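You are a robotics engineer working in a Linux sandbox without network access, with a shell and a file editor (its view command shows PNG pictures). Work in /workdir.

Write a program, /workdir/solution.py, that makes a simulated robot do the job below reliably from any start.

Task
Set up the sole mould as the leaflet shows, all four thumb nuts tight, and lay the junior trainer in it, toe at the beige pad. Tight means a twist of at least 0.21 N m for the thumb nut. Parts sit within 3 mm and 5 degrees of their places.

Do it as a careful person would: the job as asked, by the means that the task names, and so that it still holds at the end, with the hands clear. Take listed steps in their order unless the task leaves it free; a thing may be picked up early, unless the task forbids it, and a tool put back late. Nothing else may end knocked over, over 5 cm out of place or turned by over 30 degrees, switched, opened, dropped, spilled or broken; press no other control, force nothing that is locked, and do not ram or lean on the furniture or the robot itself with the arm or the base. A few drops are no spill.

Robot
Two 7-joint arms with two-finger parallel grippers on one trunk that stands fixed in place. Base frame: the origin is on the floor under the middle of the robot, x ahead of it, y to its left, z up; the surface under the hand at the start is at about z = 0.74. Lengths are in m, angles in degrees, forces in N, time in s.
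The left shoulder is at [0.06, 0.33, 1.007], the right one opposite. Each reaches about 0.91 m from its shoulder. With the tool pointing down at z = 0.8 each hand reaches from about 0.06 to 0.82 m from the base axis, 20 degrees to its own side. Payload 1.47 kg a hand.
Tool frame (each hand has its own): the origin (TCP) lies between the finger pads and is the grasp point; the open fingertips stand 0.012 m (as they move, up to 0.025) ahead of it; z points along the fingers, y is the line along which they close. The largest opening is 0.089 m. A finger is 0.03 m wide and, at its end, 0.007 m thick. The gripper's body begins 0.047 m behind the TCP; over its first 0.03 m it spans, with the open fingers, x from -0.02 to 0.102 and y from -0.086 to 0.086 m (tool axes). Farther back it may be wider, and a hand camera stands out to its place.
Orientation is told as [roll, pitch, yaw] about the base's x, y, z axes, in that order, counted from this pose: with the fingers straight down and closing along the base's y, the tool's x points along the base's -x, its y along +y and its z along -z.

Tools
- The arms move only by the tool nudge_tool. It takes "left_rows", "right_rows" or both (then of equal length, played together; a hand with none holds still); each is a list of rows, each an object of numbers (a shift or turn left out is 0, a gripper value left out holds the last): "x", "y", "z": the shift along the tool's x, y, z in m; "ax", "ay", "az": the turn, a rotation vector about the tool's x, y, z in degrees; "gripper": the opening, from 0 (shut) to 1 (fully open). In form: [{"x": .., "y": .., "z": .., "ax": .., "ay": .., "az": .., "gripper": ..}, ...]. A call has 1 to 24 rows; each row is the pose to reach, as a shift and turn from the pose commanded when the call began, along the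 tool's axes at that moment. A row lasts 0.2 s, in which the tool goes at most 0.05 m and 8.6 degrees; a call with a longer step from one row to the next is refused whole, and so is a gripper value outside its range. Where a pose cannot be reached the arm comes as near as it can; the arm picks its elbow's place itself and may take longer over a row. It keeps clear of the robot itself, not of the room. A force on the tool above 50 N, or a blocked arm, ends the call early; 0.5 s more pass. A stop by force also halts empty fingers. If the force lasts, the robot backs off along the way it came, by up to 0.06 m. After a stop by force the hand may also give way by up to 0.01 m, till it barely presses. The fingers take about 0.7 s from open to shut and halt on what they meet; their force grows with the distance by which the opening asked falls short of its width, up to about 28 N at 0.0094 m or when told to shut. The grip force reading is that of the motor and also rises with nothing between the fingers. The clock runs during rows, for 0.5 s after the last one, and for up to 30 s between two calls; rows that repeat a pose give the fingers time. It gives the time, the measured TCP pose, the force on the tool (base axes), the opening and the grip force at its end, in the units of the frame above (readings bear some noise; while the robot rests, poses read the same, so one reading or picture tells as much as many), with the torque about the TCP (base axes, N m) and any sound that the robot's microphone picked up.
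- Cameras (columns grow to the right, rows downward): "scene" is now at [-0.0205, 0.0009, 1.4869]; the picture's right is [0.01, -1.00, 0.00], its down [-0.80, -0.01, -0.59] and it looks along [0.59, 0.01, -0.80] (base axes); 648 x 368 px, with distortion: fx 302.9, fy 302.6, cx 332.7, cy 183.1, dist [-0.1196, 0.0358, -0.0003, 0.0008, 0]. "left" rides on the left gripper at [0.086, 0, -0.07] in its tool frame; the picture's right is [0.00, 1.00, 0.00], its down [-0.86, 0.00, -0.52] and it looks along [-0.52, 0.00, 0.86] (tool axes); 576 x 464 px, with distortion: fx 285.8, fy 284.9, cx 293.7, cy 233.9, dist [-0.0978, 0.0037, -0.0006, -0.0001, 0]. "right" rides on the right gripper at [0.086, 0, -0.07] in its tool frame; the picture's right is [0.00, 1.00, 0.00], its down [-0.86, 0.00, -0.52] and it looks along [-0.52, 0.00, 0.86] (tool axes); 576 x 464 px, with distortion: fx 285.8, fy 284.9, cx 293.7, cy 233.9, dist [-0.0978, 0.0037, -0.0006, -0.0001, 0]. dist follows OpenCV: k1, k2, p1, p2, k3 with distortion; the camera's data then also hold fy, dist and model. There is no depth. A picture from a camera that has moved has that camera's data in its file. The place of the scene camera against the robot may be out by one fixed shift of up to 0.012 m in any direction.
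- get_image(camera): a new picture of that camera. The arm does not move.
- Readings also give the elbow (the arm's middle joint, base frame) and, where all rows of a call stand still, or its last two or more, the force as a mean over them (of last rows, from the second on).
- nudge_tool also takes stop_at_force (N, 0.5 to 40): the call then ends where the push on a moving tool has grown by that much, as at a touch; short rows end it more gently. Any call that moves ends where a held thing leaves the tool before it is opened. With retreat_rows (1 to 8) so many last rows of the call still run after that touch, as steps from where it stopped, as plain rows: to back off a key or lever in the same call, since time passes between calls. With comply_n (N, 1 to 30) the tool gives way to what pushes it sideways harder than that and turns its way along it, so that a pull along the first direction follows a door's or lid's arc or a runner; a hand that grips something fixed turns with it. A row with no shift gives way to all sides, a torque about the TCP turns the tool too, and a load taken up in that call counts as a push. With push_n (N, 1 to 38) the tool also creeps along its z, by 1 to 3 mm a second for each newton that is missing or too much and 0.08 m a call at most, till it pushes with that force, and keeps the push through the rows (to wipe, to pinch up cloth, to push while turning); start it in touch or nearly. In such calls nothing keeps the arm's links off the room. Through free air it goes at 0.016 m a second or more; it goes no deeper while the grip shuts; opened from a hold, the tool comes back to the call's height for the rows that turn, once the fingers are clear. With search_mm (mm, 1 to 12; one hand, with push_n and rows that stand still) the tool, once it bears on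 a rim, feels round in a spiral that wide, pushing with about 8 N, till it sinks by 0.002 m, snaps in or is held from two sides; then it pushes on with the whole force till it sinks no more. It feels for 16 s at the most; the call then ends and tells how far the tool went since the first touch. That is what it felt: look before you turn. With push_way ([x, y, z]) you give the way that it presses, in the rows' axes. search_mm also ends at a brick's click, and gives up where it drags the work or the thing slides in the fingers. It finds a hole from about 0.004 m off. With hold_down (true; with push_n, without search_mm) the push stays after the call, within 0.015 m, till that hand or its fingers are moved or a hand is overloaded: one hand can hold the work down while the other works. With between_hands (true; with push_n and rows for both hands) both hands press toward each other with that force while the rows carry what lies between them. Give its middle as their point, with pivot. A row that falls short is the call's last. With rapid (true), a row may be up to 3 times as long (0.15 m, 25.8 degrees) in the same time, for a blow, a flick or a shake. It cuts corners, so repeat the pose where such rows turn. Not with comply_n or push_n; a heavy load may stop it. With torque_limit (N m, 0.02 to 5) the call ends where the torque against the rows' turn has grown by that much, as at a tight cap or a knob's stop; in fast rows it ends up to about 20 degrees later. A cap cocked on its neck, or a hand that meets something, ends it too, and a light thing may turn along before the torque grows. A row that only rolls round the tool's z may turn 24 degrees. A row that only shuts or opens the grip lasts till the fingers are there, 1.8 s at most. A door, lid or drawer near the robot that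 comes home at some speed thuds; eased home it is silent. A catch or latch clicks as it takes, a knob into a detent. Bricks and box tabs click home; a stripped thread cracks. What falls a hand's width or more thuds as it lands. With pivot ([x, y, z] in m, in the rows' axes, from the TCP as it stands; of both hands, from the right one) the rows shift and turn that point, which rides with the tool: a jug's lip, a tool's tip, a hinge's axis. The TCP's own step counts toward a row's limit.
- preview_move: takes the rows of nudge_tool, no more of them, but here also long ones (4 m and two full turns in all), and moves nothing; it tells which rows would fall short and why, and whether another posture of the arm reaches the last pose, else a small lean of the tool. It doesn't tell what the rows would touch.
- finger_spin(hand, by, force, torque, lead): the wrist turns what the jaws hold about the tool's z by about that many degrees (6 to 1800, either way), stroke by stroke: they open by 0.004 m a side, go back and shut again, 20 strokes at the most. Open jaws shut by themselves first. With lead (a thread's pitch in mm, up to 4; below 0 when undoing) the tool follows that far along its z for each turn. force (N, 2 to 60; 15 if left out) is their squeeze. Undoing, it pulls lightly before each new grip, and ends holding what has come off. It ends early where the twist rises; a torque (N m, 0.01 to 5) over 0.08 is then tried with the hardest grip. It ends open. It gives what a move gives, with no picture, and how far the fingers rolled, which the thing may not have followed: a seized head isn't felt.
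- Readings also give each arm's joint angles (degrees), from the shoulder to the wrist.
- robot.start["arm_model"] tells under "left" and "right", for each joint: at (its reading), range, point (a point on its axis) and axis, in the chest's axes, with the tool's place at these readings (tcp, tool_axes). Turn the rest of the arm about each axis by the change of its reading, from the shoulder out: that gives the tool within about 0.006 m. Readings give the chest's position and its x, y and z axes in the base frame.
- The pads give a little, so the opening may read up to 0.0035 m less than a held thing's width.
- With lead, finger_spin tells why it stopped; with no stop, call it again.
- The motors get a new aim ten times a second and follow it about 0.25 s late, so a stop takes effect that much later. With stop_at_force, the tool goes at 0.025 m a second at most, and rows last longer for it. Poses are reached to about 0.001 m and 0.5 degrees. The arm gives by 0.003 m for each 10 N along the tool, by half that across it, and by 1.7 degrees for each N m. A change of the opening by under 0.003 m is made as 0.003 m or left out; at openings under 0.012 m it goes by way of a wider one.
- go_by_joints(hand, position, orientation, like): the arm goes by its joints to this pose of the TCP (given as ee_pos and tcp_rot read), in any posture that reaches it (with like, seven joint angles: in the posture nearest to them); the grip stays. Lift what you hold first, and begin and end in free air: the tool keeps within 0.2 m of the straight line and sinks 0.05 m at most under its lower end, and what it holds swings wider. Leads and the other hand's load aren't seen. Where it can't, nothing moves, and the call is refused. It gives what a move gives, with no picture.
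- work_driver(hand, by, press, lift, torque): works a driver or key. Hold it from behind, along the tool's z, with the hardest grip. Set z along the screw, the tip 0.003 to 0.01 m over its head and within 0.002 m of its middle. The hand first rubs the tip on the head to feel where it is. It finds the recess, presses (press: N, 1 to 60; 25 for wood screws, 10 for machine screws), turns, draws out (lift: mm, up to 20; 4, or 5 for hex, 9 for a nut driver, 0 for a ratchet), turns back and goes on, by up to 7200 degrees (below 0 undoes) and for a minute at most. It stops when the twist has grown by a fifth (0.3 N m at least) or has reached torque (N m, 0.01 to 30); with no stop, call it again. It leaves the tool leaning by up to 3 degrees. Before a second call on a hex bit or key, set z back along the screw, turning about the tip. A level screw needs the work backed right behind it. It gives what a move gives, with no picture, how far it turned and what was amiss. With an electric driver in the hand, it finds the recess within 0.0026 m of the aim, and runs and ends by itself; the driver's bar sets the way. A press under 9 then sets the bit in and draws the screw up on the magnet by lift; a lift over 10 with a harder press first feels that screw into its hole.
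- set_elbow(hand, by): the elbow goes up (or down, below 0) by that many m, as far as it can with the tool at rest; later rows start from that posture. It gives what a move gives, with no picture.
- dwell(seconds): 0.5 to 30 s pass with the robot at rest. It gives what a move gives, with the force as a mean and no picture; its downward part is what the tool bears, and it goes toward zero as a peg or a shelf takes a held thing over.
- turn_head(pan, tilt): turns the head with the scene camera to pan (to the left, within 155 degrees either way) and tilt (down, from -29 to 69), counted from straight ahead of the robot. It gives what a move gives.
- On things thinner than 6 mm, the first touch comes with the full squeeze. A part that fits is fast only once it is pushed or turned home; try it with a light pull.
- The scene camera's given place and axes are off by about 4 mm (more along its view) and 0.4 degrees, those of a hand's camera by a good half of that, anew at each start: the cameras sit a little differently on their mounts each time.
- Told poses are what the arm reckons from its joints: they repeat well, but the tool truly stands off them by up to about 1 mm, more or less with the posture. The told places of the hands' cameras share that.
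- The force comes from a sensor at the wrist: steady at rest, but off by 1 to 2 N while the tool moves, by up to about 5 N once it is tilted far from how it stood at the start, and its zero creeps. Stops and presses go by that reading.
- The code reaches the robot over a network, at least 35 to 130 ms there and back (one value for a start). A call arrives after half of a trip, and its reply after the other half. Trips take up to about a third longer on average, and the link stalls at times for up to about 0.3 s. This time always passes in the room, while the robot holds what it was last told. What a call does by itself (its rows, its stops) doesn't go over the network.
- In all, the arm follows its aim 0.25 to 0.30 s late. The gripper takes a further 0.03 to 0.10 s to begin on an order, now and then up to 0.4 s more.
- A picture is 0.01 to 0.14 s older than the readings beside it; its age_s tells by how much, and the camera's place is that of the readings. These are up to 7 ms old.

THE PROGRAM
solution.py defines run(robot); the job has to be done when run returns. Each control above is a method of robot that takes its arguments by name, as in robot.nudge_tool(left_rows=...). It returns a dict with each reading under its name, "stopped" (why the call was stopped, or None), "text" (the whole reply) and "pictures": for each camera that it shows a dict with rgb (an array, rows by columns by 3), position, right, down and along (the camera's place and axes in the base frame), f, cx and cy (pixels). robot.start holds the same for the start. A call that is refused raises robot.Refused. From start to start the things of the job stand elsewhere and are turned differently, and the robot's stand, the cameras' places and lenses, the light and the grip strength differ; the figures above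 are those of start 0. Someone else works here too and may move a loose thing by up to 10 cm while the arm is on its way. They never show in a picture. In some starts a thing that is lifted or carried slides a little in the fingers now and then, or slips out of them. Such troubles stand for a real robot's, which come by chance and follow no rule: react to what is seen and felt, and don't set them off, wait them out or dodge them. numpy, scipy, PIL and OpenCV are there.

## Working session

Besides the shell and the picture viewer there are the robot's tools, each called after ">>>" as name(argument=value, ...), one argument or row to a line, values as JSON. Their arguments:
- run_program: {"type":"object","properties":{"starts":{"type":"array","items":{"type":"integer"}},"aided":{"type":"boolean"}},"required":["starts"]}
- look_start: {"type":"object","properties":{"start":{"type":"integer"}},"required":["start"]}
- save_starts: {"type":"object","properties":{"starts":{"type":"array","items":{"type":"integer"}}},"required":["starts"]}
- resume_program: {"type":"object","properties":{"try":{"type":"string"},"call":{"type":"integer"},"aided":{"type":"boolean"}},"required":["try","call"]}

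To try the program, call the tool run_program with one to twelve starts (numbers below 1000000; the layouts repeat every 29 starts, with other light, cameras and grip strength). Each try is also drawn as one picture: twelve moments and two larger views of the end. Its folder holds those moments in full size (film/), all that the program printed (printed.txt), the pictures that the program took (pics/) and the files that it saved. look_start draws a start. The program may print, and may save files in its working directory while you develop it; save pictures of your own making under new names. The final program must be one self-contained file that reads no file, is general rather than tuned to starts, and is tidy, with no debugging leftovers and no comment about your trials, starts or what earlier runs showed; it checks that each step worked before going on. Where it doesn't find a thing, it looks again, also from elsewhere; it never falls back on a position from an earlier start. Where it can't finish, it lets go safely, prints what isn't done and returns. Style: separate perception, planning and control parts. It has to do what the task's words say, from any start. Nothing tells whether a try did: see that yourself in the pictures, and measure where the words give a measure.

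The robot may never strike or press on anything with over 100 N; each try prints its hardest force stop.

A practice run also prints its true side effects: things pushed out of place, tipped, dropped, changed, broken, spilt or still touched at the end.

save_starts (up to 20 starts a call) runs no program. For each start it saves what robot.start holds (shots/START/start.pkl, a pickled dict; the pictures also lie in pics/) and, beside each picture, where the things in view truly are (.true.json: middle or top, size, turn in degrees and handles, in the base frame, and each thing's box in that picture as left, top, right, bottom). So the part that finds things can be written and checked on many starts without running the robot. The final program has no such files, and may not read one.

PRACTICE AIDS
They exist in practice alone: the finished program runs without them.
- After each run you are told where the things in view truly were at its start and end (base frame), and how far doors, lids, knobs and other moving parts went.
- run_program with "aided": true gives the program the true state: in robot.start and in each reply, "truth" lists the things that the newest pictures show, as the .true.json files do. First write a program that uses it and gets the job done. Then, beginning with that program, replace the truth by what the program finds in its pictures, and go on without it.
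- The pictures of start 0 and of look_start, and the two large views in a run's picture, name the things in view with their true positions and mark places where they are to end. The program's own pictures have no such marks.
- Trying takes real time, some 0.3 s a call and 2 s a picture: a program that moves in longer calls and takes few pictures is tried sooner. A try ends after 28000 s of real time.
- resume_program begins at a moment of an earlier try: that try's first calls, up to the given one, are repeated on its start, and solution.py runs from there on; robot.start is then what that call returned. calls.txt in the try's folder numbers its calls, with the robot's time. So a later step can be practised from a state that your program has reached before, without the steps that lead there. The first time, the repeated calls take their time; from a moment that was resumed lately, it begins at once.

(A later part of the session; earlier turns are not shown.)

```bash
cd /workdir && cat dev/parts/a_geometry.py dev/parts/b_models.py
```

```text
"""Set up the sole mould in the leaflet's order and lay the junior trainer in it.

The file has five parts: geometry, models of the things, perception, planning and control,
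followed by the job itself. Poses are 4 x 4 matrices in the robot's base frame, lengths are
in metres (millimetres in the drawings of the parts) and angles in degrees.
"""
import itertools
from contextlib import suppress
from dataclasses import dataclass, field
from functools import cache, cached_property

import cv2
import numpy as np
from scipy.interpolate import CubicSpline
from scipy.spatial.transform import Rotation

# ======================================================================================
# Geometry
# ======================================================================================

MM = 0.001
UP = np.array([0.0, 0.0, 1.0])
TABLE_Z = 0.74
HANDS = ("left", "right")
HAND_DOWN = np.diag([-1.0, 1.0, -1.0])


def turn(vector):
    """Rotation matrix of a rotation vector in degrees."""
    return Rotation.from_rotvec(np.asarray(vector, float), degrees=True).as_matrix()


def turn_vector(matrix):
    return Rotation.from_matrix(matrix[..., :3, :3]).as_rotvec(degrees=True)


def make_pose(position=(0, 0, 0), rotation=np.eye(3)):
    pose = np.eye(4)
    pose[:3, :3], pose[:3, 3] = rotation, position
    return pose


def flat_pose(x, y, z, yaw=0.0):
    return make_pose((x, y, z), turn(UP * yaw))


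def inverse(pose):
    return make_pose(-pose[:3, :3].T @ pose[:3, 3], pose[:3, :3].T)


def apply(pose, points):
    return np.asarray(points) @ pose[:3, :3].T + pose[:3, 3]


def shifted(pose, shift):
    return make_pose(pose[:3, 3] + shift, pose[:3, :3])


def raised(pose, height):
    return shifted(pose, UP * height)


def yaw_of(pose):
    return np.degrees(np.arctan2(pose[1, 0], pose[0, 0]))


def tilt_of(pose):
    return np.degrees(np.arccos(np.clip(pose[2, 2], -1, 1)))


def slant_of(tool):
    """How far a tool leans about the line along which its fingers close."""
    return np.degrees(np.arctan2(tool[2, 0], -tool[2, 2]))


def wrap(angle):
    return (angle + 180) % 360 - 180


def unit(vector):
    return vector / np.maximum(np.linalg.norm(vector, axis=-1, keepdims=True), 1e-12)


def gap(first, second):
    """Distance and angle between two poses."""
    return (np.linalg.norm(first[:3, 3] - second[:3, 3]),
            np.linalg.norm(turn_vector(inverse(first) @ second)))


def blend(first, second, share):
    """The pose that lies this share of the way from the first to the second."""
    step = inverse(first) @ second
    return first @ make_pose(step[:3, 3] * share, turn(turn_vector(step) * share))


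def line(start, end, step, angle=5.0):
    """Poses on the straight way from start to end, no farther apart than the step and the angle."""
    count = int((np.array(gap(start, end)) / (step, angle)).max()) + 1
    return [blend(start, end, (k + 1) / count) for k in range(count)]


def at_height(points, z):
    return np.column_stack([points, np.full(len(points), z)])


def sample(image, pixels, interpolation=cv2.INTER_LINEAR):
    """The image's values at an array of (column, row) places; zero outside it."""
    flat = np.clip(pixels, -9, 9999).astype(np.float32).reshape(-1, 2)
    count = len(flat)
    grid = np.vstack([flat, np.zeros((512 - count % 512, 2), np.float32)]).reshape(-1, 512, 2)
    values = cv2.remap(image, grid, None, interpolation).reshape((-1,) + image.shape[2:])
    return values[:count].reshape(pixels.shape[:-1] + image.shape[2:])


# ======================================================================================
# Models: the parts, the mould and the gripper
# ======================================================================================


def circle(x, y, radius):
    angle = np.linspace(0, 2 * np.pi, 24, endpoint=False)
    return np.column_stack([x + radius * np.cos(angle), y + radius * np.sin(angle)])


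def rounded(corners, radius):
    """A polygon with its corners rounded off."""
    corners, points = np.asarray(corners, float), []
    for before, corner, after in zip(np.roll(corners, 1, 0), corners, np.roll(corners, -1, 0)):
        start, end = corner + unit(before - corner) * radius, corner + unit(after - corner) * radius
        if unit(corner - before) @ unit(after - corner) > 0.9:
            points.append(corner)
        else:
            points += [start, 0.3 * (start + end) + 0.4 * corner, end]
    return np.array(points)


def oblong(x, y, width, length, radius=0.5):
    return rounded(np.array([(-1, -1), (1, -1), (1, 1), (-1, 1)]) * (width / 2, length / 2) + (x, y), radius)


def mirrored(half):
    """The closed outline of a symmetric shape, from its half at positive x."""
    half = np.asarray(half, float)
    return np.vstack([half, half[half[:, 0] > 0][::-1] * (-1, 1)])


def quarter(radii):
    """A smooth quarter curve from +y to +x, given by its radii at even angles."""
    angle = np.linspace(0, np.pi / 2, 19)
    radius = CubicSpline(np.linspace(0, np.pi / 2, len(radii)), radii)(angle)
    return np.column_stack([radius * np.sin(angle), radius * np.cos(angle)])


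def horseshoe(bay, back_x, side_y, mouth_x):
    """Outline of an end pad or a clamp plate, with its back toward +y."""
    half = np.vstack([quarter(bay) - (0, 45), [(mouth_x, -51), (58, -51), (58, side_y), (back_x, 51)]])
    return rounded(mirrored(half), 2.8)


def sole_outline():
    side = [(29.7, -70), (29.5, -55), (29.7, -40), (30.3, -25), (31.9, -10), (33.9, 5), (35.2, 20),
            (36.1, 35), (36.3, 50), (36.1, 60)]
    heel = quarter([24.5, 24.8, 25.5, 26.6, 27.9, 29.0, 29.7]) * (1, -1) - (0, 85)
    toe = quarter([38.7, 39.9, 39.9, 38.7, 37.2, 35.8, 34.9, 34.3, 34.5, 35.1])[::-1] + (0, 70)
    return mirrored(np.vstack([heel, side, toe]))


def oval(y, half_width, half_length, power=2.7):
    ring = circle(0, 0, 1)
    ring = np.vstack([ring, ring @ turn(UP * 7.5)[:2, :2].T])
    ring = ring[np.argsort(np.arctan2(ring[:, 1], ring[:, 0]))]
    ring /= (np.abs(ring) ** power).sum(1, keepdims=True) ** (1 / power)
    return ring * (half_width, half_length) + (0, y)


def along_outline(outline, z, spacing, hole=False):
    """Evenly spaced rows of (point, tangent) round an outline, material to the left, from mm into metres."""
    if (cv2.contourArea(outline.astype(np.float32), oriented=True) < 0) != hole:
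        outline = outline[::-1]
    closed = np.vstack([outline, outline[:1]])
    length = np.r_[0, np.cumsum(np.linalg.norm(np.diff(closed, axis=0), axis=1))]
    count = max(10, int(length[-1] / spacing))
    where = (np.arange(count) + 0.5) * length[-1] / count

    def point(distance):
        return np.column_stack([np.interp(distance % length[-1], length, closed[:, k]) for k in (0, 1)])

    tangent = unit(point(where + 0.6) - point(where - 0.6))
    return np.hstack([at_height(point(where), z) * MM, at_height(tangent, 0)])


def inside_outline(outline, holes, spacing, margin):
    """Grid points (mm) that lie at least the margin inside the outline and outside the holes."""
    def depth(polygon, point):
        return cv2.pointPolygonTest(polygon.astype(np.float32), point, True)

    xs, ys = (np.arange(-count, count + 1) * spacing for count in np.abs(outline).max(0) // spacing)
    return np.array([point for point in itertools.product(xs.tolist(), ys.tolist())
                     if depth(outline, point) >= margin and all(depth(h, point) <= -margin for h in holes)])


@dataclass(frozen=True)
class Site:
    """Where the fingers may take a thing, in mm: they close on (x, y) along the heading."""
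    x: float
    y: float
    heading: float
    span: float             # the material between them is no wider than this
    low: float              # their tips stay this far above the thing's underside
    handicap: float = 0.0


FAR = 50.0      # distances beyond this many mm are not told apart


@dataclass(eq=False)
class Shape:
    """A kind of thing, drawn in mm with the origin under its middle and +y toward the mould's toe."""
    name: str
    colour: str
    height: float
    outline: np.ndarray                         # of the top face
    holes: list = field(default_factory=list)
    marks: list = field(default_factory=list)   # further visible outlines, as (outline, z)
    bulk: list = None                           # what it fills, as (outline, top), if not a prism
    symmetry: int = 1                           # turns that leave it alike; 0 for a round thing
    sites: list = field(default_factory=list)
    soft: bool = False                          # squashes in the grip
    tilts: bool = False                         # may rest askew on the rails

    def __post_init__(self):
        self.top = self.height * MM
        self.bulk = self.bulk or [(self.outline, self.height)]
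        self.radius = np.linalg.norm(self.outline, axis=1).max() * MM
        self.extent = max(np.linalg.norm(outline, axis=1).max() for outline, _ in self.bulk) * MM
        spacing = np.clip(self.radius / MM / 22, 1.5, 5.0)
        rims = [along_outline(self.outline, self.height, spacing)]
        rims += [along_outline(hole, self.height, spacing * 0.6, hole=True) for hole in self.holes]
        self.rim_count = len(rims[0])
        self.edges = np.vstack(rims + [along_outline(mark, z, spacing * 0.6) for mark, z in self.marks])
        self.foot = along_outline(self.bulk[0][0], 0, spacing)
        self.face = at_height(inside_outline(self.outline, self.holes, 1.8 * spacing, 2.0), self.height) * MM
        self.underside = np.vstack([self.foot[:, :3], self.face * (1, 1, 0)])

    def alike(self, pose):
        """All poses in which the thing looks as it does in this one."""
        count = self.symmetry or 24
        return [pose @ flat_pose(0, 0, 0, 360 * k / count) for k in range(count)]

    def edges_from(self, eye, aloft=False):
        """The edges for an eye in its own frame; a small thing in the air shows its lower rim too."""
        if not aloft or self.extent > 0.03:
            return self.edges.copy()
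        facing = (unit(eye - self.foot[:, :3]) * np.cross(self.foot[:, 3:], UP)).sum(1)
        return np.vstack([self.edges, self.foot[facing > 0.25]])

    @cached_property
    def nearness(self):
        """For each top of the bulk, a map in mm of how much nearer than FAR its outlines are."""
        half, maps = int(self.extent / MM + FAR), {}
        for outline, top in self.bulk:
            outside = maps.setdefault(top, np.ones((2 * half + 1, 2 * half + 1), np.uint8))
            cv2.fillPoly(outside, [np.round((outline + half) * 16).astype(np.int32)], 0, shift=4)
        return {top: np.maximum(FAR - cv2.distanceTransform(outside, cv2.DIST_L2, 5), 0)
                for top, outside in maps.items()}

    def room(self, points):
        """How far (mm) points in its own frame are from it; room above it counts threefold."""
        local, room = points / MM, np.full(points.shape[:-1], FAR)
        for top, nearness in self.nearness.items():
            beside = FAR - sample(nearness, local[..., :2] + len(nearness) // 2)
            room = np.minimum(room, np.maximum(beside, 3 * (local[..., 2] - top)))
        return room


class Lasted(Shape):
    """A shoe, known by the pale last in it: where the last's side is in view, the collar bounds it."""

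    def edges_from(self, eye, aloft=False):
        edges = self.edges.copy()
        rim = edges[:self.rim_count]
        side = (rim[:, :3] - rim[:, :3].mean(0)) * 0.052 - UP * 0.0065
        facing = ((eye - rim[:, :3]) * np.cross(side, rim[:, 3:])).sum(1) > 0
        rim[facing, :3] += side[facing]
        return edges


def horseshoe_sites(back, lows):
    """From the back to the bay, or else by one of the two horns."""
    return [Site(x, back * y, heading, span, low, handicap + 0.8 * (low - lows[0]))
            for x, y, heading, span, handicap in ((0, 20, 90, 75, 0), (-50, -44, 0, 40, 12), (50, -44, 0, 40, 12))
            for low in lows]


HEEL_BAY = np.array([41.0, 41.05, 41.1, 41.15, 41.1, 40.8, 40.1, 39.1, 38.0, 37.4])
TOE_BAY = np.array([40.6, 41.6, 42.05, 41.7, 41.0, 40.3, 39.9, 39.9, 40.5, 41.7])
HEEL_HOLES = [circle(x, -27, 4.8) for x in (-30, 30)]
TOE_HOLES = [circle(x, 25, 4.8) for x in (-37, 37)]
KEYHOLE = mirrored([(0, -41.3), (3.6, -40.3), (6.3, -37.6), (7.2, -34), (6.3, -30.4), (4, -28), (4, -12)])
TRAINER_SOLE = mirrored([(0, -114), (18, -110), (31, -95), (33, -70), (33, -25), (39, 15), (41, 50),
                         (36, 80), (22, 104), (0, 114)])

SOLE_PAD = Shape("sole pad", "brown", 10, sole_outline(), [circle(0, y, 3.6) for y in (-75, 50)],
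                 sites=[Site(0, -42, 0, 80, 1.5), Site(0, -15, 0, 80, 1.5, 1), Site(0, 45, 0, 80, 1.5, 2)],
                 soft=True)
BLOCK = Shape("wall block", "steel", 24, oblong(0, 0, 22, 34, 2), [circle(0, 0, 3.4)], symmetry=2,
              sites=[Site(0, 0, 0, 40, 12), Site(0, 0, 90, 40, 12, 1)])
COVER = Shape("slotted cover", "steel", 9, oblong(0, 0, 30, 172, 3),
              [circle(0, -75, 3.6), circle(0, 75, 3.6), oblong(0, 0, 13.8, 119.8, 5)], symmetry=2,
              sites=[Site(0, y, 0, 40, 1.5, abs(y) / 12) for y in (0, -20, 20, -40, 40)])
SIDE_PAD = Shape("yellow side pad", "yellow", 50, oblong(0, 0, 18, 132, 4),
                 [circle(0, y, 3.6) for y in (-45, 45)], symmetry=2, soft=True,
                 sites=[Site(0, y, 0, 40, 35, abs(y) / 15) for y in (0, -20, 20, -40, 40)])
TOE_PAD = Shape("beige toe pad", "beige", 42, horseshoe(TOE_BAY, 47.3, 33, 42.7), TOE_HOLES,
                sites=horseshoe_sites(1, [24]), soft=True)
HEEL_PAD = Shape("grey heel pad", "grey", 42, horseshoe(HEEL_BAY, 40, 21, 37.4) * (1, -1), HEEL_HOLES,
                 sites=horseshoe_sites(-1, [24]), soft=True)
TOE_PLATE = Shape("toe clamp plate", "steel", 6, horseshoe(TOE_BAY + 2, 47.3, 33, 44.7),
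                  TOE_HOLES + [oblong(0, 26, 8.8, 28, 4.3)], sites=horseshoe_sites(1, [0.8, 1.8, 2.8]), tilts=True)
HEEL_PLATE = Shape("heel clamp plate", "steel", 6, horseshoe(HEEL_BAY + 2, 40, 21, 39.4) * (1, -1),
                   HEEL_HOLES + [KEYHOLE], sites=horseshoe_sites(-1, [0.8, 1.8, 2.8]), tilts=True)
NUT = Shape("thumb nut", "brass", 18, circle(0, 0, 13.75), [circle(0, 0, 4.15)], symmetry=0,
            sites=[Site(0, 0, 0, 40, 4)])
TRAINER = Lasted("junior trainer", "last", 101, oval(-57.9, 16.5, 36.8), marks=[(circle(0, -71, 7.5), 101)],
                 bulk=[(TRAINER_SOLE, 52), (oval(-25, 29, 85), 72), (oval(-52, 23, 50), 101)],
                 sites=[Site(0, -40, 0, 60, 76)])
LEAFLET_SLOPE = 54.0

MOULD_TOP = 16
STUDS = [(-37, 146), (37, 146), (-30, -148), (30, -148)]
PINS = ([(0, 50, 25), (0, -75, 25)]
        + [(x, y, 33) for x in (-54, 54) for y in (-45, 45)]
        + [(x, y, 52) for x in (-81, 81) for y in (-75, 75)])
STUD_TOP = 80
RACKS = [oblong(x, 0, 32.2, 130.4) for x in (-81, 81)]
POCKETS = [(x, y) for x in (-81, 81) for y in (42, 0, -42)]
BOLTS = [circle(x, y, 9.4) for x in (-88, 88) for y in (-162, 162)]
MOULD = Shape("mould base", "dark", MOULD_TOP, oblong(0, 0, 209.7, 359.7),
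              marks=([(rack, 26) for rack in RACKS] + [(bolt, 18.6) for bolt in BOLTS]
                     + [(oblong(x, y, 23.8, 36), 26) for x, y in POCKETS]
                     + [(circle(x, y, 1.8), z) for x, y, z in PINS]
                     + [(circle(x, y, 2.9), STUD_TOP) for x, y in STUDS]),
              bulk=([(oblong(0, 0, 210, 360), MOULD_TOP)] + [(rack, 26) for rack in RACKS]
                    + [(bolt, 25) for bolt in BOLTS] + [(circle(x, y, 3), z) for x, y, z in PINS]
                    + [(circle(x, y, 4), STUD_TOP) for x, y in STUDS]))

NUT_DOWN = 64           # a tight nut's underside
THREAD_START = 73       # where a nut rests before it is turned
THREAD_PITCH = 1.25 * MM


@dataclass(eq=False)
class Seat:
    """Where a thing belongs in the mould's frame, and how far above that its guides begin."""
    shape: Shape
    pose: np.ndarray
    entry: float = 0.0


def seats(shape, places, z, guide_top):
    return [Seat(shape, flat_pose(x * MM, y * MM, z * MM), (guide_top - z) * MM) for x, y in places]


MOULD_STEPS = [
    seats(SOLE_PAD, [(0, 0)], 16, 26),
    seats(BLOCK, POCKETS, 16, 26),
    seats(COVER, [(-81, 0), (81, 0)], 40, 52),
    seats(SIDE_PAD, [(-54, 0), (54, 0)], 16, 33),
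    seats(TOE_PAD, [(0, 121)], 16, STUD_TOP), seats(HEEL_PAD, [(0, -121)], 16, STUD_TOP),
    seats(TOE_PLATE, [(0, 121)], 58, STUD_TOP), seats(HEEL_PLATE, [(0, -121)], 58, STUD_TOP),
]
NUT_SEATS = seats(NUT, STUDS, THREAD_START, STUD_TOP)
TRAINER_SEATS = seats(TRAINER, [(0, 0)], 26, 66)
STOCK = {SOLE_PAD: 1, SIDE_PAD: 2, NUT: 4, TRAINER: 1, TOE_PAD: 1, HEEL_PAD: 1,
         TOE_PLATE: 1, HEEL_PLATE: 1, COVER: 2, BLOCK: 6}

FULL_OPENING = 0.0887
CAMERA_PLACE = np.array([0.086, 0.0, -0.07])
CAMERA_PITCH = 31.0


def fingertip(opening):
    """How far the fingertips stand ahead of the TCP; they swing forward as they close."""
    return np.interp(opening / MM, [0, 8, 22, 36, 53.3, 70.7, 88.7],
                     [24.6, 25.2, 25.3, 24.7, 22.5, 18.5, 12.5]) * MM


def finger_boxes(opening):
    """Both fingers and their links as (low corner, high corner) in the tool frame."""
    inner, tip = opening / MM / 2, fingertip(opening) / MM
    boxes = np.array([[(-15, inner, tip - 18), (15, inner + 7, tip)],
                      [(-15, inner, tip - 39), (15, inner + 12, tip - 18)],
                      [(-16, inner - 2, tip - 56), (16, inner + 16, tip - 38)],
                      [(-14, inner, -60), (14, inner + 42, tip - 53)]]) * MM
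    return np.vstack([boxes, np.sort(boxes * (1, -1, 1), axis=1)])


BODY_BOXES = np.array([[(-20, -55, -77), (38, 55, -50)],
                       [(-42, -60, -160), (42, 60, -72)],
                       [(62, -25, -120), (102, 25, -47)],
                       [(-55, -55, -290), (55, 55, -160)]]) * MM


@cache
def skin(opening_mm):
    """Points all over the fingers at this opening, or over the gripper's body if it is None."""
    boxes, spacing = (BODY_BOXES, 9 * MM) if opening_mm is None else (finger_boxes(opening_mm * MM), 4 * MM)
    points = []
    for low, high in boxes:
        grid = np.stack(np.meshgrid(*(np.linspace(a, b, int((b - a) / spacing) + 2) for a, b in zip(low, high))), -1)
        points.append(grid[((grid == low) | (grid == high)).any(-1)])
    return np.vstack(points)


def gripper_points(opening):
    return np.vstack([skin(round(min(opening, FULL_OPENING) / MM)), skin(None)])
```

```bash
cd /workdir && cat dev/parts/c_perception.py
```

```text
# ======================================================================================
# Perception
# ======================================================================================

# Colours as ranges of (warmth, greenness, brightness): log ratios against the table's colour.
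COLOURS = {
    "brown": ((0.95, 1.8), (-0.5, -0.17), (-1.6, -0.2)),
    "steel": ((0.25, 0.66), (-0.07, 0.07), (-0.5, 1.0)),
    "grey": ((0.24, 0.5), (-0.1, 0.04), (-0.55, 0.3)),
    "beige": ((0.58, 0.95), (-0.03, 0.13), (-0.15, 0.8)),
    "yellow": ((1.1, 3.2), (0.22, 1.2), (0.02, 0.8)),
    "brass": ((0.8, 3.2), (0.12, 1.2), (-0.55, 0.8)),
    "last": ((0.3, 0.72), (0.04, 0.2), (-0.05, 0.9)),
    "dark": ((0.17, 0.6), (-0.14, 0.05), (-1.7, -0.25)),
    "wood": ((0.62, 1.2), (-0.11, 0.04), (-0.7, 0.15)),
    "paper": ((0.25, 0.62), (-0.08, 0.08), (-0.05, 1.0)),
    "table": ((-0.2, 0.15), (-0.08, 0.08), (-0.8, 0.4)),
}
GLOSSY = ("steel", "brass", "last", "beige", "paper")


class View:
    """One picture of a hand camera, with the camera's pose and what the gripper hides."""

    def __init__(self, picture, opening, mount=np.eye(4), table_colour=None):
        axes = np.column_stack([picture[name] for name in ("right", "down", "along")])
        self.told = make_pose(picture["position"], Rotation.from_matrix(axes).as_matrix())
        self.pose = self.told @ mount
        self.focal = np.array([picture["f"], picture.get("fy", picture["f"])])
        self.centre = np.array([picture["cx"], picture["cy"]])
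        self.distortion = np.array(picture.get("dist", np.zeros(5)), float)
        self.image = cv2.GaussianBlur(np.asarray(picture["rgb"], np.float32), (0, 0), 0.6)
        self.grain = np.median(np.linalg.norm(np.diff(self.image[::4], axis=1), axis=2))
        self.free = self._not_gripper(opening)
        self.table_colour = self._table_colour() if table_colour is None else table_colour
        red, green, blue = cv2.split(np.log((cv2.GaussianBlur(self.image, (0, 0), 0.6) + 1) / self.table_colour))
        self.tone = np.dstack([red - blue, green - (red + blue) / 2, green])
        self.masks = {}

    def _not_gripper(self, opening):
        lens = make_pose(CAMERA_PLACE, turn((0, -CAMERA_PITCH, 0)) @ turn((0, 0, 90)))
        hidden = np.zeros(self.image.shape[:2], np.uint8)
        for box in finger_boxes(opening):
            corners = apply(inverse(lens), list(itertools.product(*box.T)))
            corners[:, 2] = np.maximum(corners[:, 2], np.linalg.norm(corners[:, :2], axis=1) / 1.55)
            cv2.fillConvexPoly(hidden, cv2.convexHull(self._pixels(corners).round().astype(np.int32)), 1)
        hidden[int(self.centre[1] + 0.665 * self.focal[1]):] = 1
        hidden[0] = hidden[:, 0] = hidden[:, -1] = 1
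        return 1 - cv2.dilate(hidden, np.ones((11, 11), np.uint8))

    def _table_colour(self):
        red, green, blue = cv2.split(self.image + 1)
        table = (self.free > 0) & (blue > 1.15 * red) & (blue < 1.8 * red) & (blue > 1.03 * green) & (green > 60)
        return np.median(self.image[table if table.sum() > 500 else self.free > 0] + 1, axis=0)

    def _pixels(self, local):
        depth = np.maximum(local[..., 2], 1e-4)
        x, y = local[..., 0] / depth, local[..., 1] / depth
        k1, k2, p1, p2, k3 = self.distortion
        r2 = x * x + y * y
        gain = 1 + r2 * (k1 + r2 * (k2 + r2 * k3))
        bent = np.stack([x * gain + 2 * p1 * x * y + p2 * (r2 + 2 * x * x),
                         y * gain + p1 * (r2 + 2 * y * y) + 2 * p2 * x * y], -1)
        return np.where((r2 < 2.6)[..., None], bent * self.focal + self.centre, -99.0)

    def project(self, points):
        return self._pixels((points - self.pose[:3, 3]) @ self.pose[:3, :3])

    def shows(self, points):
        return sample(self.free, self.project(points), cv2.INTER_NEAREST) > 0

    def mask(self, colour):
        if colour not in self.masks:
            inside = cv2.inRange(self.tone, *np.array(COLOURS[colour]).T.copy())
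            if colour in GLOSSY:
                inside |= cv2.inRange(self.image, (225, 225, 225), (256, 256, 256))
            self.masks[colour] = (inside & self.free).astype(np.float32)
        return self.masks[colour]

    def share(self, colour, points):
        """The share of the points in view that have this colour."""
        return sample(self.mask(colour), self.project(points)).sum() / max(self.shows(points).sum(), 1)

    def match_edges(self, points, tangents, reach):
        """For each model point, the picture's edge across it: (found, normal, offset in pixels)."""
        pixels = self.project(points)
        along = unit(self.project(points + 1e-4 * tangents) - pixels)
        normal = along[:, ::-1] * (1, -1)
        steps = np.arange(-reach - 1, reach + 1.01, 0.25)
        across = pixels[:, None] + normal[:, None] * steps[:, None]
        profile = sum(sample(self.image, across + k * along[:, None], cv2.INTER_CUBIC) for k in (-1, 0, 1)) / 3
        slope = np.linalg.norm(profile[:, 4:] - profile[:, :-4], axis=2)
        before, here, after, steps = slope[:, :-2], slope[:, 1:-1], slope[:, 2:], steps[3:-3]
        merit = np.minimum(here, 25) * np.exp(-0.85 * (steps / reach) ** 2) * ((here >= before) & (here > after))
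        best = np.arange(len(points)), merit.argmax(1)
        bend = np.minimum(before[best] - 2 * here[best] + after[best], -1e-6)
        offset = steps[best[1]] + np.clip(0.125 * (before[best] - after[best]) / bend, -0.25, 0.25)
        return self.shows(points) & (merit[best] > 0) & (here[best] > 1.5 + 2.3 * self.grain), normal, offset

    def edge_equations(self, edges, pose, reach):
        """Which model points are matched, where they are, how their offsets follow them, offsets and weights."""
        points = apply(pose, edges[:, :3])
        found, normal, offset = self.match_edges(points, edges[:, 3:] @ pose[:3, :3].T, reach)
        points, normal, offset = points[found], normal[found], offset[found]
        pixels = self.project(points)
        slopes = np.column_stack([((self.project(points + step) - pixels) * normal).sum(1) / 1e-5
                                  for step in np.eye(3) * 1e-5])
        weight = (np.abs(slopes).max(1, initial=0) < 1e5) / np.sqrt(1 + (4 * offset / reach) ** 2) / (0.6 * reach)
        return found, points, slopes, offset, weight


@dataclass(eq=False)
class Sighting:
    """A thing, its pose, and how well the pictures bear that out."""
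    shape: Shape
    pose: np.ndarray
    support: float = 0.0      # share of its visible edges that the picture has
    shown: float = 0.0        # share of its edges that is in view
    warp: tuple = (0, 0)

    @property
    def place(self):
        return self.pose[:3, 3]

    def room(self, points):
        return self.shape.room(apply(inverse(self.pose), points))


def motion_rows(points, slopes, frame):
    """How edge offsets follow a shift (mm) and turn (degrees) of the points in the given frame."""
    local, slopes = apply(inverse(frame), points), slopes @ frame[:3, :3]
    return np.hstack([slopes * MM, np.cross(local, slopes) * np.radians(1)])


def motion_pose(motion):
    return make_pose(motion[:3] * MM, turn(motion[3:]))


def seen_edges(shape, pose, view, warp=(0, 0), pads=None):
    """The shape's edges for this view, and how they move with each part of the warp.

    The warp's first part (mm) swells the outlines, as bevels and glare do; its second (per cent)
    squashes the thing toward the middle between the pads, whose pose is given in its own frame.
    """
    edges = shape.edges_from(apply(inverse(pose), view.pose[:3, 3]), aloft=pads is not None)
    fields = np.zeros((2, len(edges), 3))
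    if shape is not MOULD:
        fields[0] = np.cross(edges[:, 3:], UP) * MM
    if pads is not None and shape.soft:
        fields[1] = -0.01 * np.outer((edges[:, :3] - pads[:3, 3]) @ pads[:3, 1], pads[:3, 1])
    edges[:, :3] += np.tensordot(warp, fields, 1)
    return edges, fields


def fit_pose(shape, pose, views, spread, start=np.zeros(6), reaches=(5, 4, 3, 2, 1.5, 1.5), pads=None):
    """Moves a pose until the shape's edges lie on those of the pictures.

    The spread says how far it may go (mm, then degrees) along and about its own axes, or for a
    held thing those of the pads.
    """
    frame = pose @ make_pose(UP * shape.top) if pads is None else pads
    local, spread = inverse(frame) @ pose, np.r_[spread, 0.25, 3.0]
    pads = None if pads is None else inverse(local)
    motion = np.r_[start, 0.0, 2.5 * shape.soft]
    for reach in reaches:
        moved = frame @ motion_pose(motion[:6])
        pose = moved @ local
        rows, targets = [np.diag(1 / spread)], [-motion / spread]
        for view in views:
            edges, fields = seen_edges(shape, pose, view, motion[6:], pads)
            found, points, slopes, offset, weight = view.edge_equations(edges, pose, reach)
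            warping = (fields[:, found] * (slopes @ pose[:3, :3])).sum(2).T
            moving = motion_rows(points, slopes, make_pose(moved[:3, 3], frame[:3, :3]))
            rows.append(np.hstack([moving, warping]) * weight[:, None])
            targets.append(offset * weight)
        motion += np.linalg.lstsq(np.vstack(rows), np.concatenate(targets), rcond=None)[0]
        motion[6] = np.clip(motion[6], -0.5, 0.3)
    return judge(shape, frame @ motion_pose(motion[:6]) @ local, views, motion[6:], pads)


def judge(shape, pose, views, warp=(0, 0), pads=None):
    """How well the edges of the pictures bear out the shape at this pose."""
    rim = np.arange(len(shape.edges)) < shape.rim_count
    hits, seen, shown = np.zeros(len(rim)), np.zeros(len(rim)), 0.0
    for view in views:
        edges = seen_edges(shape, pose, view, warp, pads)[0][:len(rim)]
        points = apply(pose, edges[:, :3])
        found, _, offset = view.match_edges(points, edges[:, 3:] @ pose[:3, :3].T, 2.5)
        leeway = np.maximum(0.8, 0.00045 * view.focal[0] / np.linalg.norm(points - view.pose[:3, 3], axis=1))
        hits += found & (np.abs(offset) < leeway)
        seen += view.shows(points)
        shown = max(shown, view.shows(points).mean())
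    support = hits[rim].sum() / max(seen[rim].sum(), 1)
    if seen[~rim].sum() >= 5:
        support = 0.6 * support + 0.4 * hits[~rim].sum() / seen[~rim].sum()
    return Sighting(shape, pose, support, shown, warp)


def level_grid(low, high, cell, z):
    xs, ys = (np.arange(low[k], high[k], cell) for k in (0, 1))
    return np.dstack(np.meshgrid(xs, ys) + (np.full((len(ys), len(xs)), z),))


class Overhead:
    """A picture redrawn as seen from above on a level plane, as colour and edge-direction layers."""

    def __init__(self, view, colour, z, low, high, cell):
        self.low, self.cell = np.asarray(low, float), cell
        counts = np.ceil((np.asarray(high) - low) / cell).astype(int)
        corner = self.low - cell / 4
        pixels = view.project(level_grid(corner, corner + (counts - 0.25) * cell, cell / 2, z))
        image = cv2.GaussianBlur(sample(view.image, pixels), (0, 0), 0.8)
        free = sample(view.free, pixels, cv2.INTER_NEAREST).astype(np.float32)
        dx, dy = (cv2.Sobel(image, cv2.CV_32F, *order) / 8 for order in ((1, 0), (0, 1)))
        strength = (dx * dx + dy * dy).sum(2) + 40
        inner = cv2.erode(free, np.ones((7, 7), np.uint8))
        layers = np.dstack([sample(view.mask(colour), pixels) + 0.25 * (1 - free),
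                            inner * (dx * dx - dy * dy).sum(2) / strength,
                            inner * (2 * dx * dy).sum(2) / strength])
        self.layers = cv2.GaussianBlur(cv2.resize(layers, tuple(counts), interpolation=cv2.INTER_AREA), (0, 0), 0.7)

    def template(self, shape, yaw):
        half = int(shape.radius / self.cell) + 4
        rotation = turn(UP * yaw)[:2, :2]
        face = np.zeros((2 * half + 1, 2 * half + 1), np.uint8)
        cv2.fillPoly(face, [np.round((rim @ rotation.T * MM / self.cell + half) * 16).astype(np.int32)
                            for rim in [shape.outline] + shape.holes], 1, shift=4)
        around = cv2.dilate(face, np.ones((5, 5), np.uint8)) - face
        template = np.zeros(face.shape + (3,), np.float32)
        template[..., 0] = face / face.sum() - 0.7 * around / around.sum()
        edges = shape.edges[np.abs(shape.edges[:, 2] - shape.top) < 0.011]
        columns, rows = np.round(edges[:, :2] @ rotation.T / self.cell + half).astype(int).T
        angle = 2 * (np.arctan2(edges[:, 4], edges[:, 3]) + np.radians(yaw + 90))
        np.add.at(template[..., 1], (rows, columns), np.cos(angle) / len(edges))
        np.add.at(template[..., 2], (rows, columns), np.sin(angle) / len(edges))
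        return template

    def best_places(self, shape, count):
        """The best matches of the shape's top face, as (score, x, y, yaw)."""
        span = 360 / shape.symmetry if shape.symmetry else 1
        yaws = np.linspace(0, span, int(span / np.degrees(2.2 * self.cell / shape.radius)) + 1, endpoint=False)
        score, angle = np.full(self.layers.shape[:2], -1.0, np.float32), np.zeros(self.layers.shape[:2])
        for yaw in yaws:
            template = self.template(shape, yaw)
            padded = cv2.copyMakeBorder(self.layers, *[len(template) // 2] * 4, cv2.BORDER_CONSTANT)
            match = cv2.matchTemplate(padded, template, cv2.TM_CCORR)
            angle[match > score] = yaw
            score = np.maximum(score, match)
        places = []
        while len(places) < count and score.max() > 0.65:
            row, column = np.unravel_index(score.argmax(), score.shape)
            places.append((score.max(), *(self.low + np.array([column, row]) * self.cell), angle[row, column]))
            cv2.circle(score, (int(column), int(row)), int(0.014 / self.cell), -1.0, -1)
        return places


ON_TABLE = (20, 20, 0.4, 0.3, 0.3, 20)
ON_RAILS = (20, 20, 12, 12, 12, 20)
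FAIR_SUPPORT = 0.55
GOOD_SUPPORT = 0.7
SURE_SUPPORT = 0.9
WIDE_REACHES = (9, 7, 5, 4, 3, 2, 1.5, 1.5)


def best_fit(fits):
    """The first of the fits that is sure, or else the best of them."""
    tried = []
    for fit in fits:
        tried.append(fit)
        if fit.support > SURE_SUPPORT:
            break
    return max(tried, key=lambda fit: fit.support)


def settle(shape, pose, views):
    """Fits a thing that lies about at this pose; a plate is tried askew as well."""
    if not shape.tilts:
        return fit_pose(shape, pose, views, ON_TABLE)
    starts = [(0, 0, 0, 0, 0, 0), (0, 0, -12, 0, 0, 0)]
    starts += [(0, 0, 0, x, y, 0) for x, y in ((9, 0), (-9, 0), (0, 9), (0, -9))]
    eye, middle = views[0].pose[:3, 3], apply(pose, UP * shape.top)
    sightings = []
    for start in starts:
        along_ray = (middle - eye) / (middle - eye)[2] * start[2]
        start = np.r_[along_ray @ pose[:3, :3], start[3:]]
        sightings.append(fit_pose(shape, pose, views, ON_RAILS, start=start, reaches=WIDE_REACHES))
    return max(sightings, key=lambda sighting: sighting.support)


def patches(shape, view, z, near, within, known):
    """Boxes on the level z round patches of the shape's colour that no known thing accounts for."""
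    cell = 0.004
    grid = level_grid(near - within - shape.radius, near + within + shape.radius, cell, z)
    coloured = sample(view.mask(shape.colour), view.project(grid)) > 0.5
    for thing in known:
        coloured[coloured] = thing.room(grid[coloured] * (1, 1, 0) + UP * TABLE_Z) > 0
    labels = cv2.connectedComponents(cv2.dilate(coloured.astype(np.uint8), np.ones((3, 3), np.uint8)))[1]
    least = 0.3 * cv2.contourArea(shape.outline.astype(np.float32)) * (MM / cell) ** 2
    margin = 0.012 + np.linalg.norm(shape.face[:, :2].mean(0))
    for label in np.nonzero(np.bincount(labels[coloured]) > least)[0]:
        places = grid[coloured & (labels == label), :2]
        yield places.min(0) - margin, places.max(0) + margin


def detect(shape, view, count=1, near=None, within=0.42, floor=TABLE_Z, known=(), least=GOOD_SUPPORT):
    """Finds up to so many things of this shape that stand on the floor, best first."""
    floor = floor + (0.012 if shape.tilts else 0.0)
    near = view.pose[:2, 3] if near is None else np.asarray(near)[:2]
    cell = np.clip(shape.radius / 32, 0.0012, 0.004)
    places = []
    for low, high in patches(shape, view, floor + shape.top, near, within, known):
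        places += Overhead(view, shape.colour, floor + shape.top, low, high, cell).best_places(shape, count + 1)
    sightings = [settle(shape, flat_pose(x, y, floor, yaw), [view])
                 for _, x, y, yaw in sorted(places, reverse=True)[:count + 2]]
    for sighting in sightings:
        sighting.support *= min(1.0, view.share(shape.colour, apply(sighting.pose, shape.face)) / 0.6)
    return distinct([s for s in sightings if s.support > least and s.shown > 0.55
                     and np.linalg.norm(s.place[:2] - near) < within
                     and not any(overlap(s, thing) for thing in known)])[:count]


def overlap(first, second):
    """Whether two sightings claim the same space."""
    small, large = sorted((first, second), key=lambda sighting: sighting.shape.extent)
    return np.mean(large.room(apply(small.pose, small.shape.face * (1, 1, 0.3))) < 0.5) > 0.35


def distinct(sightings):
    """Of sightings that claim the same space, keeps the best."""
    kept = []
    for sighting in sorted(sightings, key=lambda s: -s.support * (0.6 + 0.4 * s.shown)):
        if not any(overlap(sighting, other) for other in kept):
            kept.append(sighting)
    return kept


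def find_mould(view):
    """The mould in a picture of a camera that is not yet set right, or None."""
    found = [sighting for offset in (0, -0.006, 0.006)
             for sighting in detect(MOULD, view, floor=TABLE_Z + offset, least=0.4)]
    return max(found, key=lambda sighting: sighting.support, default=None)


def solve_mount(views, apparent, frame):
    """The camera's mounting error and the mould's pose that best explain where it appears in each view."""
    spread = np.array([3, 3, 5, 0.3, 0.3, 0.3, 10, 10, 0.7, 0.05, 0.05, 3])
    motion = np.zeros(12)
    for _ in range(3):
        pose = frame @ motion_pose(motion[6:])
        rows, targets = [np.diag(1 / spread)], [-motion / spread]
        for view, seen in zip(views, apparent):
            view.pose = view.told @ motion_pose(motion[:6])
            matched = view.pose @ seen
            _, points, slopes, offset, weight = view.edge_equations(MOULD.edges, matched, 1.5)
            offset += (slopes * (points - apply(pose @ inverse(matched), points))).sum(1)
            both = np.hstack([-motion_rows(points, slopes, view.pose), motion_rows(points, slopes, pose)])
            rows.append(both * weight[:, None])
            targets.append(offset * weight)
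        motion += np.linalg.lstsq(np.vstack(rows), np.concatenate(targets), rcond=None)[0]
    return motion_pose(motion[:6]), frame @ motion_pose(motion[6:])


def calibrate(views, rough):
    """From views of the mould at several turns of the hand: the camera's mounting error and the mould."""
    mount, pose = make_pose(UP * (rough[2, 3] - TABLE_Z)), flat_pose(*rough[:2, 3], TABLE_Z, yaw_of(rough))
    for shifts in ((-5, 0, 5), (-3, 0, 3), (-1, 1)):
        starts = [(x, y, (x - y) / 2, 0, 0, 0) for x, y in itertools.product(shifts, repeat=2)]
        fits = []
        for view in views:
            view.pose = view.told @ mount
            fits.append(best_fit(fit_pose(MOULD, pose, [view], (20, 20, 10, 0.2, 0.2, 2), start=start,
                                          reaches=(7, 6, 5, 4, 3, 2, 2)) for start in starts))
        good = [(view, inverse(view.pose) @ fit.pose) for view, fit in zip(views, fits)
                if fit.support > 0.8 * max(fit.support for fit in fits)]
        mount, pose = solve_mount(*zip(*good), flat_pose(*pose[:2, 3], TABLE_Z, yaw_of(pose)))
        for view in views:
            view.pose = view.told @ mount
        mould = max((judge(MOULD, pose @ flat_pose(0, 0, 0, yaw), views) for yaw in (0, 180)),
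                    key=lambda way: way.support)
        pose = mould.pose
    return mount, mould


def votes(views, colour, grid, known=()):
    """For each point of a grid, the share of the views that see it in this colour."""
    seen = sum(view.shows(grid).astype(float) for view in views)
    share = sum(sample(view.mask(colour), view.project(grid)) for view in views) / np.maximum(seen, 1)
    for thing in known:
        share[thing.room(grid * (1, 1, 0) + UP * TABLE_Z) < 2] = 0
    return share


def find_leaflet(views, mould):
    """The leaflet's board, which hides the table beyond the mould and leans back from its foot."""
    local = level_grid((-0.6, 0.185), (0.6, 0.4), 0.004, 0.0)
    grid = apply(mould.pose, local)
    hidden = (votes(views, "table", grid) < 0.3).astype(np.uint8)
    labels = cv2.connectedComponents(cv2.morphologyEx(hidden, cv2.MORPH_OPEN, np.ones((13, 13), np.uint8)))[1]
    paper = np.bincount(labels.ravel(), (votes(views, "paper", grid) * (labels > 0)).ravel())
    if paper.max() < 300:
        return []
    board = labels == paper.argmax()
    columns = np.nonzero(board.any(0))[0]
    foot = local[board.argmax(0)[columns], columns, :2]
    dx, dy, x, y = cv2.fitLine(foot.astype(np.float32), cv2.DIST_L1, 0, 0.001, 0.001).ravel()
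    ends = foot[np.abs(foot[:, 1] - y - (foot[:, 0] - x) * dy / dx) < 0.02, 0]
    middle = (ends.min() + ends.max()) / 2
    hinge = flat_pose(middle, y + (middle - x) * dy / dx, 0, np.degrees(np.arctan(dy / dx)))
    pose = mould.pose @ hinge @ make_pose(rotation=turn((LEAFLET_SLOPE, 0, 0))) @ flat_pose(0, 0.16, 0)
    return [Sighting(Shape("leaflet", "paper", 6, oblong(0, 0, np.ptp(ends) / MM + 16, 330)), pose)]


def find_rails(views, grid, known):
    """The wooden rails that the clamp plates may lie on."""
    wood = (votes(views, "wood", grid + UP * 0.01, known) > 0.4).astype(np.uint8)
    rails = []
    for contour in cv2.findContours(wood, cv2.RETR_EXTERNAL, cv2.CHAIN_APPROX_SIMPLE)[0]:
        if cv2.contourArea(contour) > 12:
            outline = grid[contour[:, 0, 1], contour[:, 0, 0], :2]
            middle = outline.mean(0)
            shape = Shape("rail", "wood", 12, oblong(0, 0, 10, 10), bulk=[((outline - middle) / MM, 12)])
            rails.append(Sighting(shape, flat_pose(*middle, TABLE_Z)))
    return rails


def follow_up(thing, view, floor):
    """A closer fit of a thing that lies about where it is believed to; flat on the floor, if that suits."""
    shape, pose = thing.shape, thing.pose
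    if shape.tilts or tilt_of(pose) > 2.5 or abs(pose[2, 3] - floor) > 0.003:
        free = fit_pose(shape, pose, [view], ON_RAILS, reaches=WIDE_REACHES)
        pose = free.pose
        if tilt_of(pose) > 1.5 or abs(pose[2, 3] - floor) > 0.002:
            return free
    flat = flat_pose(*pose[:2, 3], floor, yaw_of(pose))
    return best_fit(fit_pose(shape, flat, [view], (20, 20, 0.15, 0.1, 0.1, 20), reaches=reaches)
                    for reaches in (WIDE_REACHES[2:], (14, 12) + WIDE_REACHES))


def find_held(shape, expected, tool, view):
    """The pose of a thing between the fingers, where it may have slid or swung along the pads."""
    pads = make_pose(apply(tool, UP * 0.018), tool[:3, :3] @ turn((0, -slant_of(tool), 0)))
    firm = fit_pose(shape, expected, [view], (3, 0.3, 0.3, 0.15, 0.3, 0.6), reaches=(6, 4, 3, 2, 1.5), pads=pads)
    if firm.support > SURE_SUPPORT:
        return firm
    slides = itertools.product((0, 5, -5), (0, 5, -5, 10), (0, 7, -7, 15, -15, 25, -25))
    starts = sorted(((x, 0, z, 0, swing, 0) for x, z, swing in slides), key=np.linalg.norm)
    slid = best_fit(fit_pose(shape, expected, [view], (5, 0.3, 5, 0.3, 10, 0.6), start, WIDE_REACHES, pads)
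                    for start in starts)
    return slid if slid.support > max(firm.support + 0.12, GOOD_SUPPORT) else firm


def find_near(shape, expected, view, rise):
    """The pose of a thing that was let go at this pose, and may have stayed higher up or askew."""
    starts = [(0, 0, 0, 0, 0, 0), (0, 0, rise / MM, 0, 0, 0)]
    starts += [(0, 0, rise / MM / 2, x, y, 0) for x, y in ((0, 0), (8, 0), (-8, 0), (0, 8), (0, -8))]
    return best_fit(fit_pose(shape, expected, [view], spread, start=start, reaches=WIDE_REACHES)
                    for spread, some in (((2, 2, 1, 0.5, 0.5, 3), starts[:1]), ((5, 5, 8, 8, 8, 8), starts))
                    for start in some)


class Scene:
    """What is known of the table and of the things on it."""

    def __init__(self, views, moulds):
        self.moulds = {hand: mould.pose for hand, mould in moulds.items()}     # as each hand measures it
        mould = moulds[HANDS[0]]
        self.fixtures = [mould] + find_leaflet(views, mould)
        self.loose, self.fitted = [], {}
        self.take_in(views)
        self.grid = level_grid((0.3, -0.7), (1.0, 0.7), 0.004, TABLE_Z)
        self.rails = find_rails(views, self.grid, self.things)
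        self.table = votes(views, "table", self.grid) > 0.3
        for thing in self.loose:
            self.table |= thing.room(self.grid) < 6

    @property
    def things(self):
        return self.fixtures + self.loose + list(self.fitted.values())

    def obstacles(self, without=None):
        return [thing for thing in self.things + self.rails if thing is not without]

    def missing(self, shape):
        return STOCK[shape] - sum(thing.shape is shape for thing in self.things)

    def take_in(self, views, near=None, within=0.42):
        """Looks in the pictures for whatever is not accounted for."""
        for shape in STOCK:
            found, count = [], self.missing(shape)
            for view in views:
                if sum(s.support > SURE_SUPPORT and s.shown > 0.9 for s in found) < count:
                    found = distinct(found + detect(shape, view, count, near, within, known=self.things))
            self.loose += found[:count]

    def check_up(self, view, target, floor):
        """Brings the loose things round the target up to date, and looks again for those that have gone."""
        before = len(self.loose)
        for thing in list(self.loose):
            shape, face = thing.shape, apply(thing.pose, thing.shape.face)
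            if np.linalg.norm(thing.place - target.place) > 0.12 + shape.extent or view.shows(face).mean() < 0.4:
                continue
            fit = follow_up(thing, view, floor)
            if fit.support > (GOOD_SUPPORT if thing is target else SURE_SUPPORT):
                thing.pose = fit.pose
            elif thing is target or view.share("table", face) > 0.4:
                self.loose.remove(thing)
        if len(self.loose) < before:
            self.take_in([view], target.place, 0.25)
```

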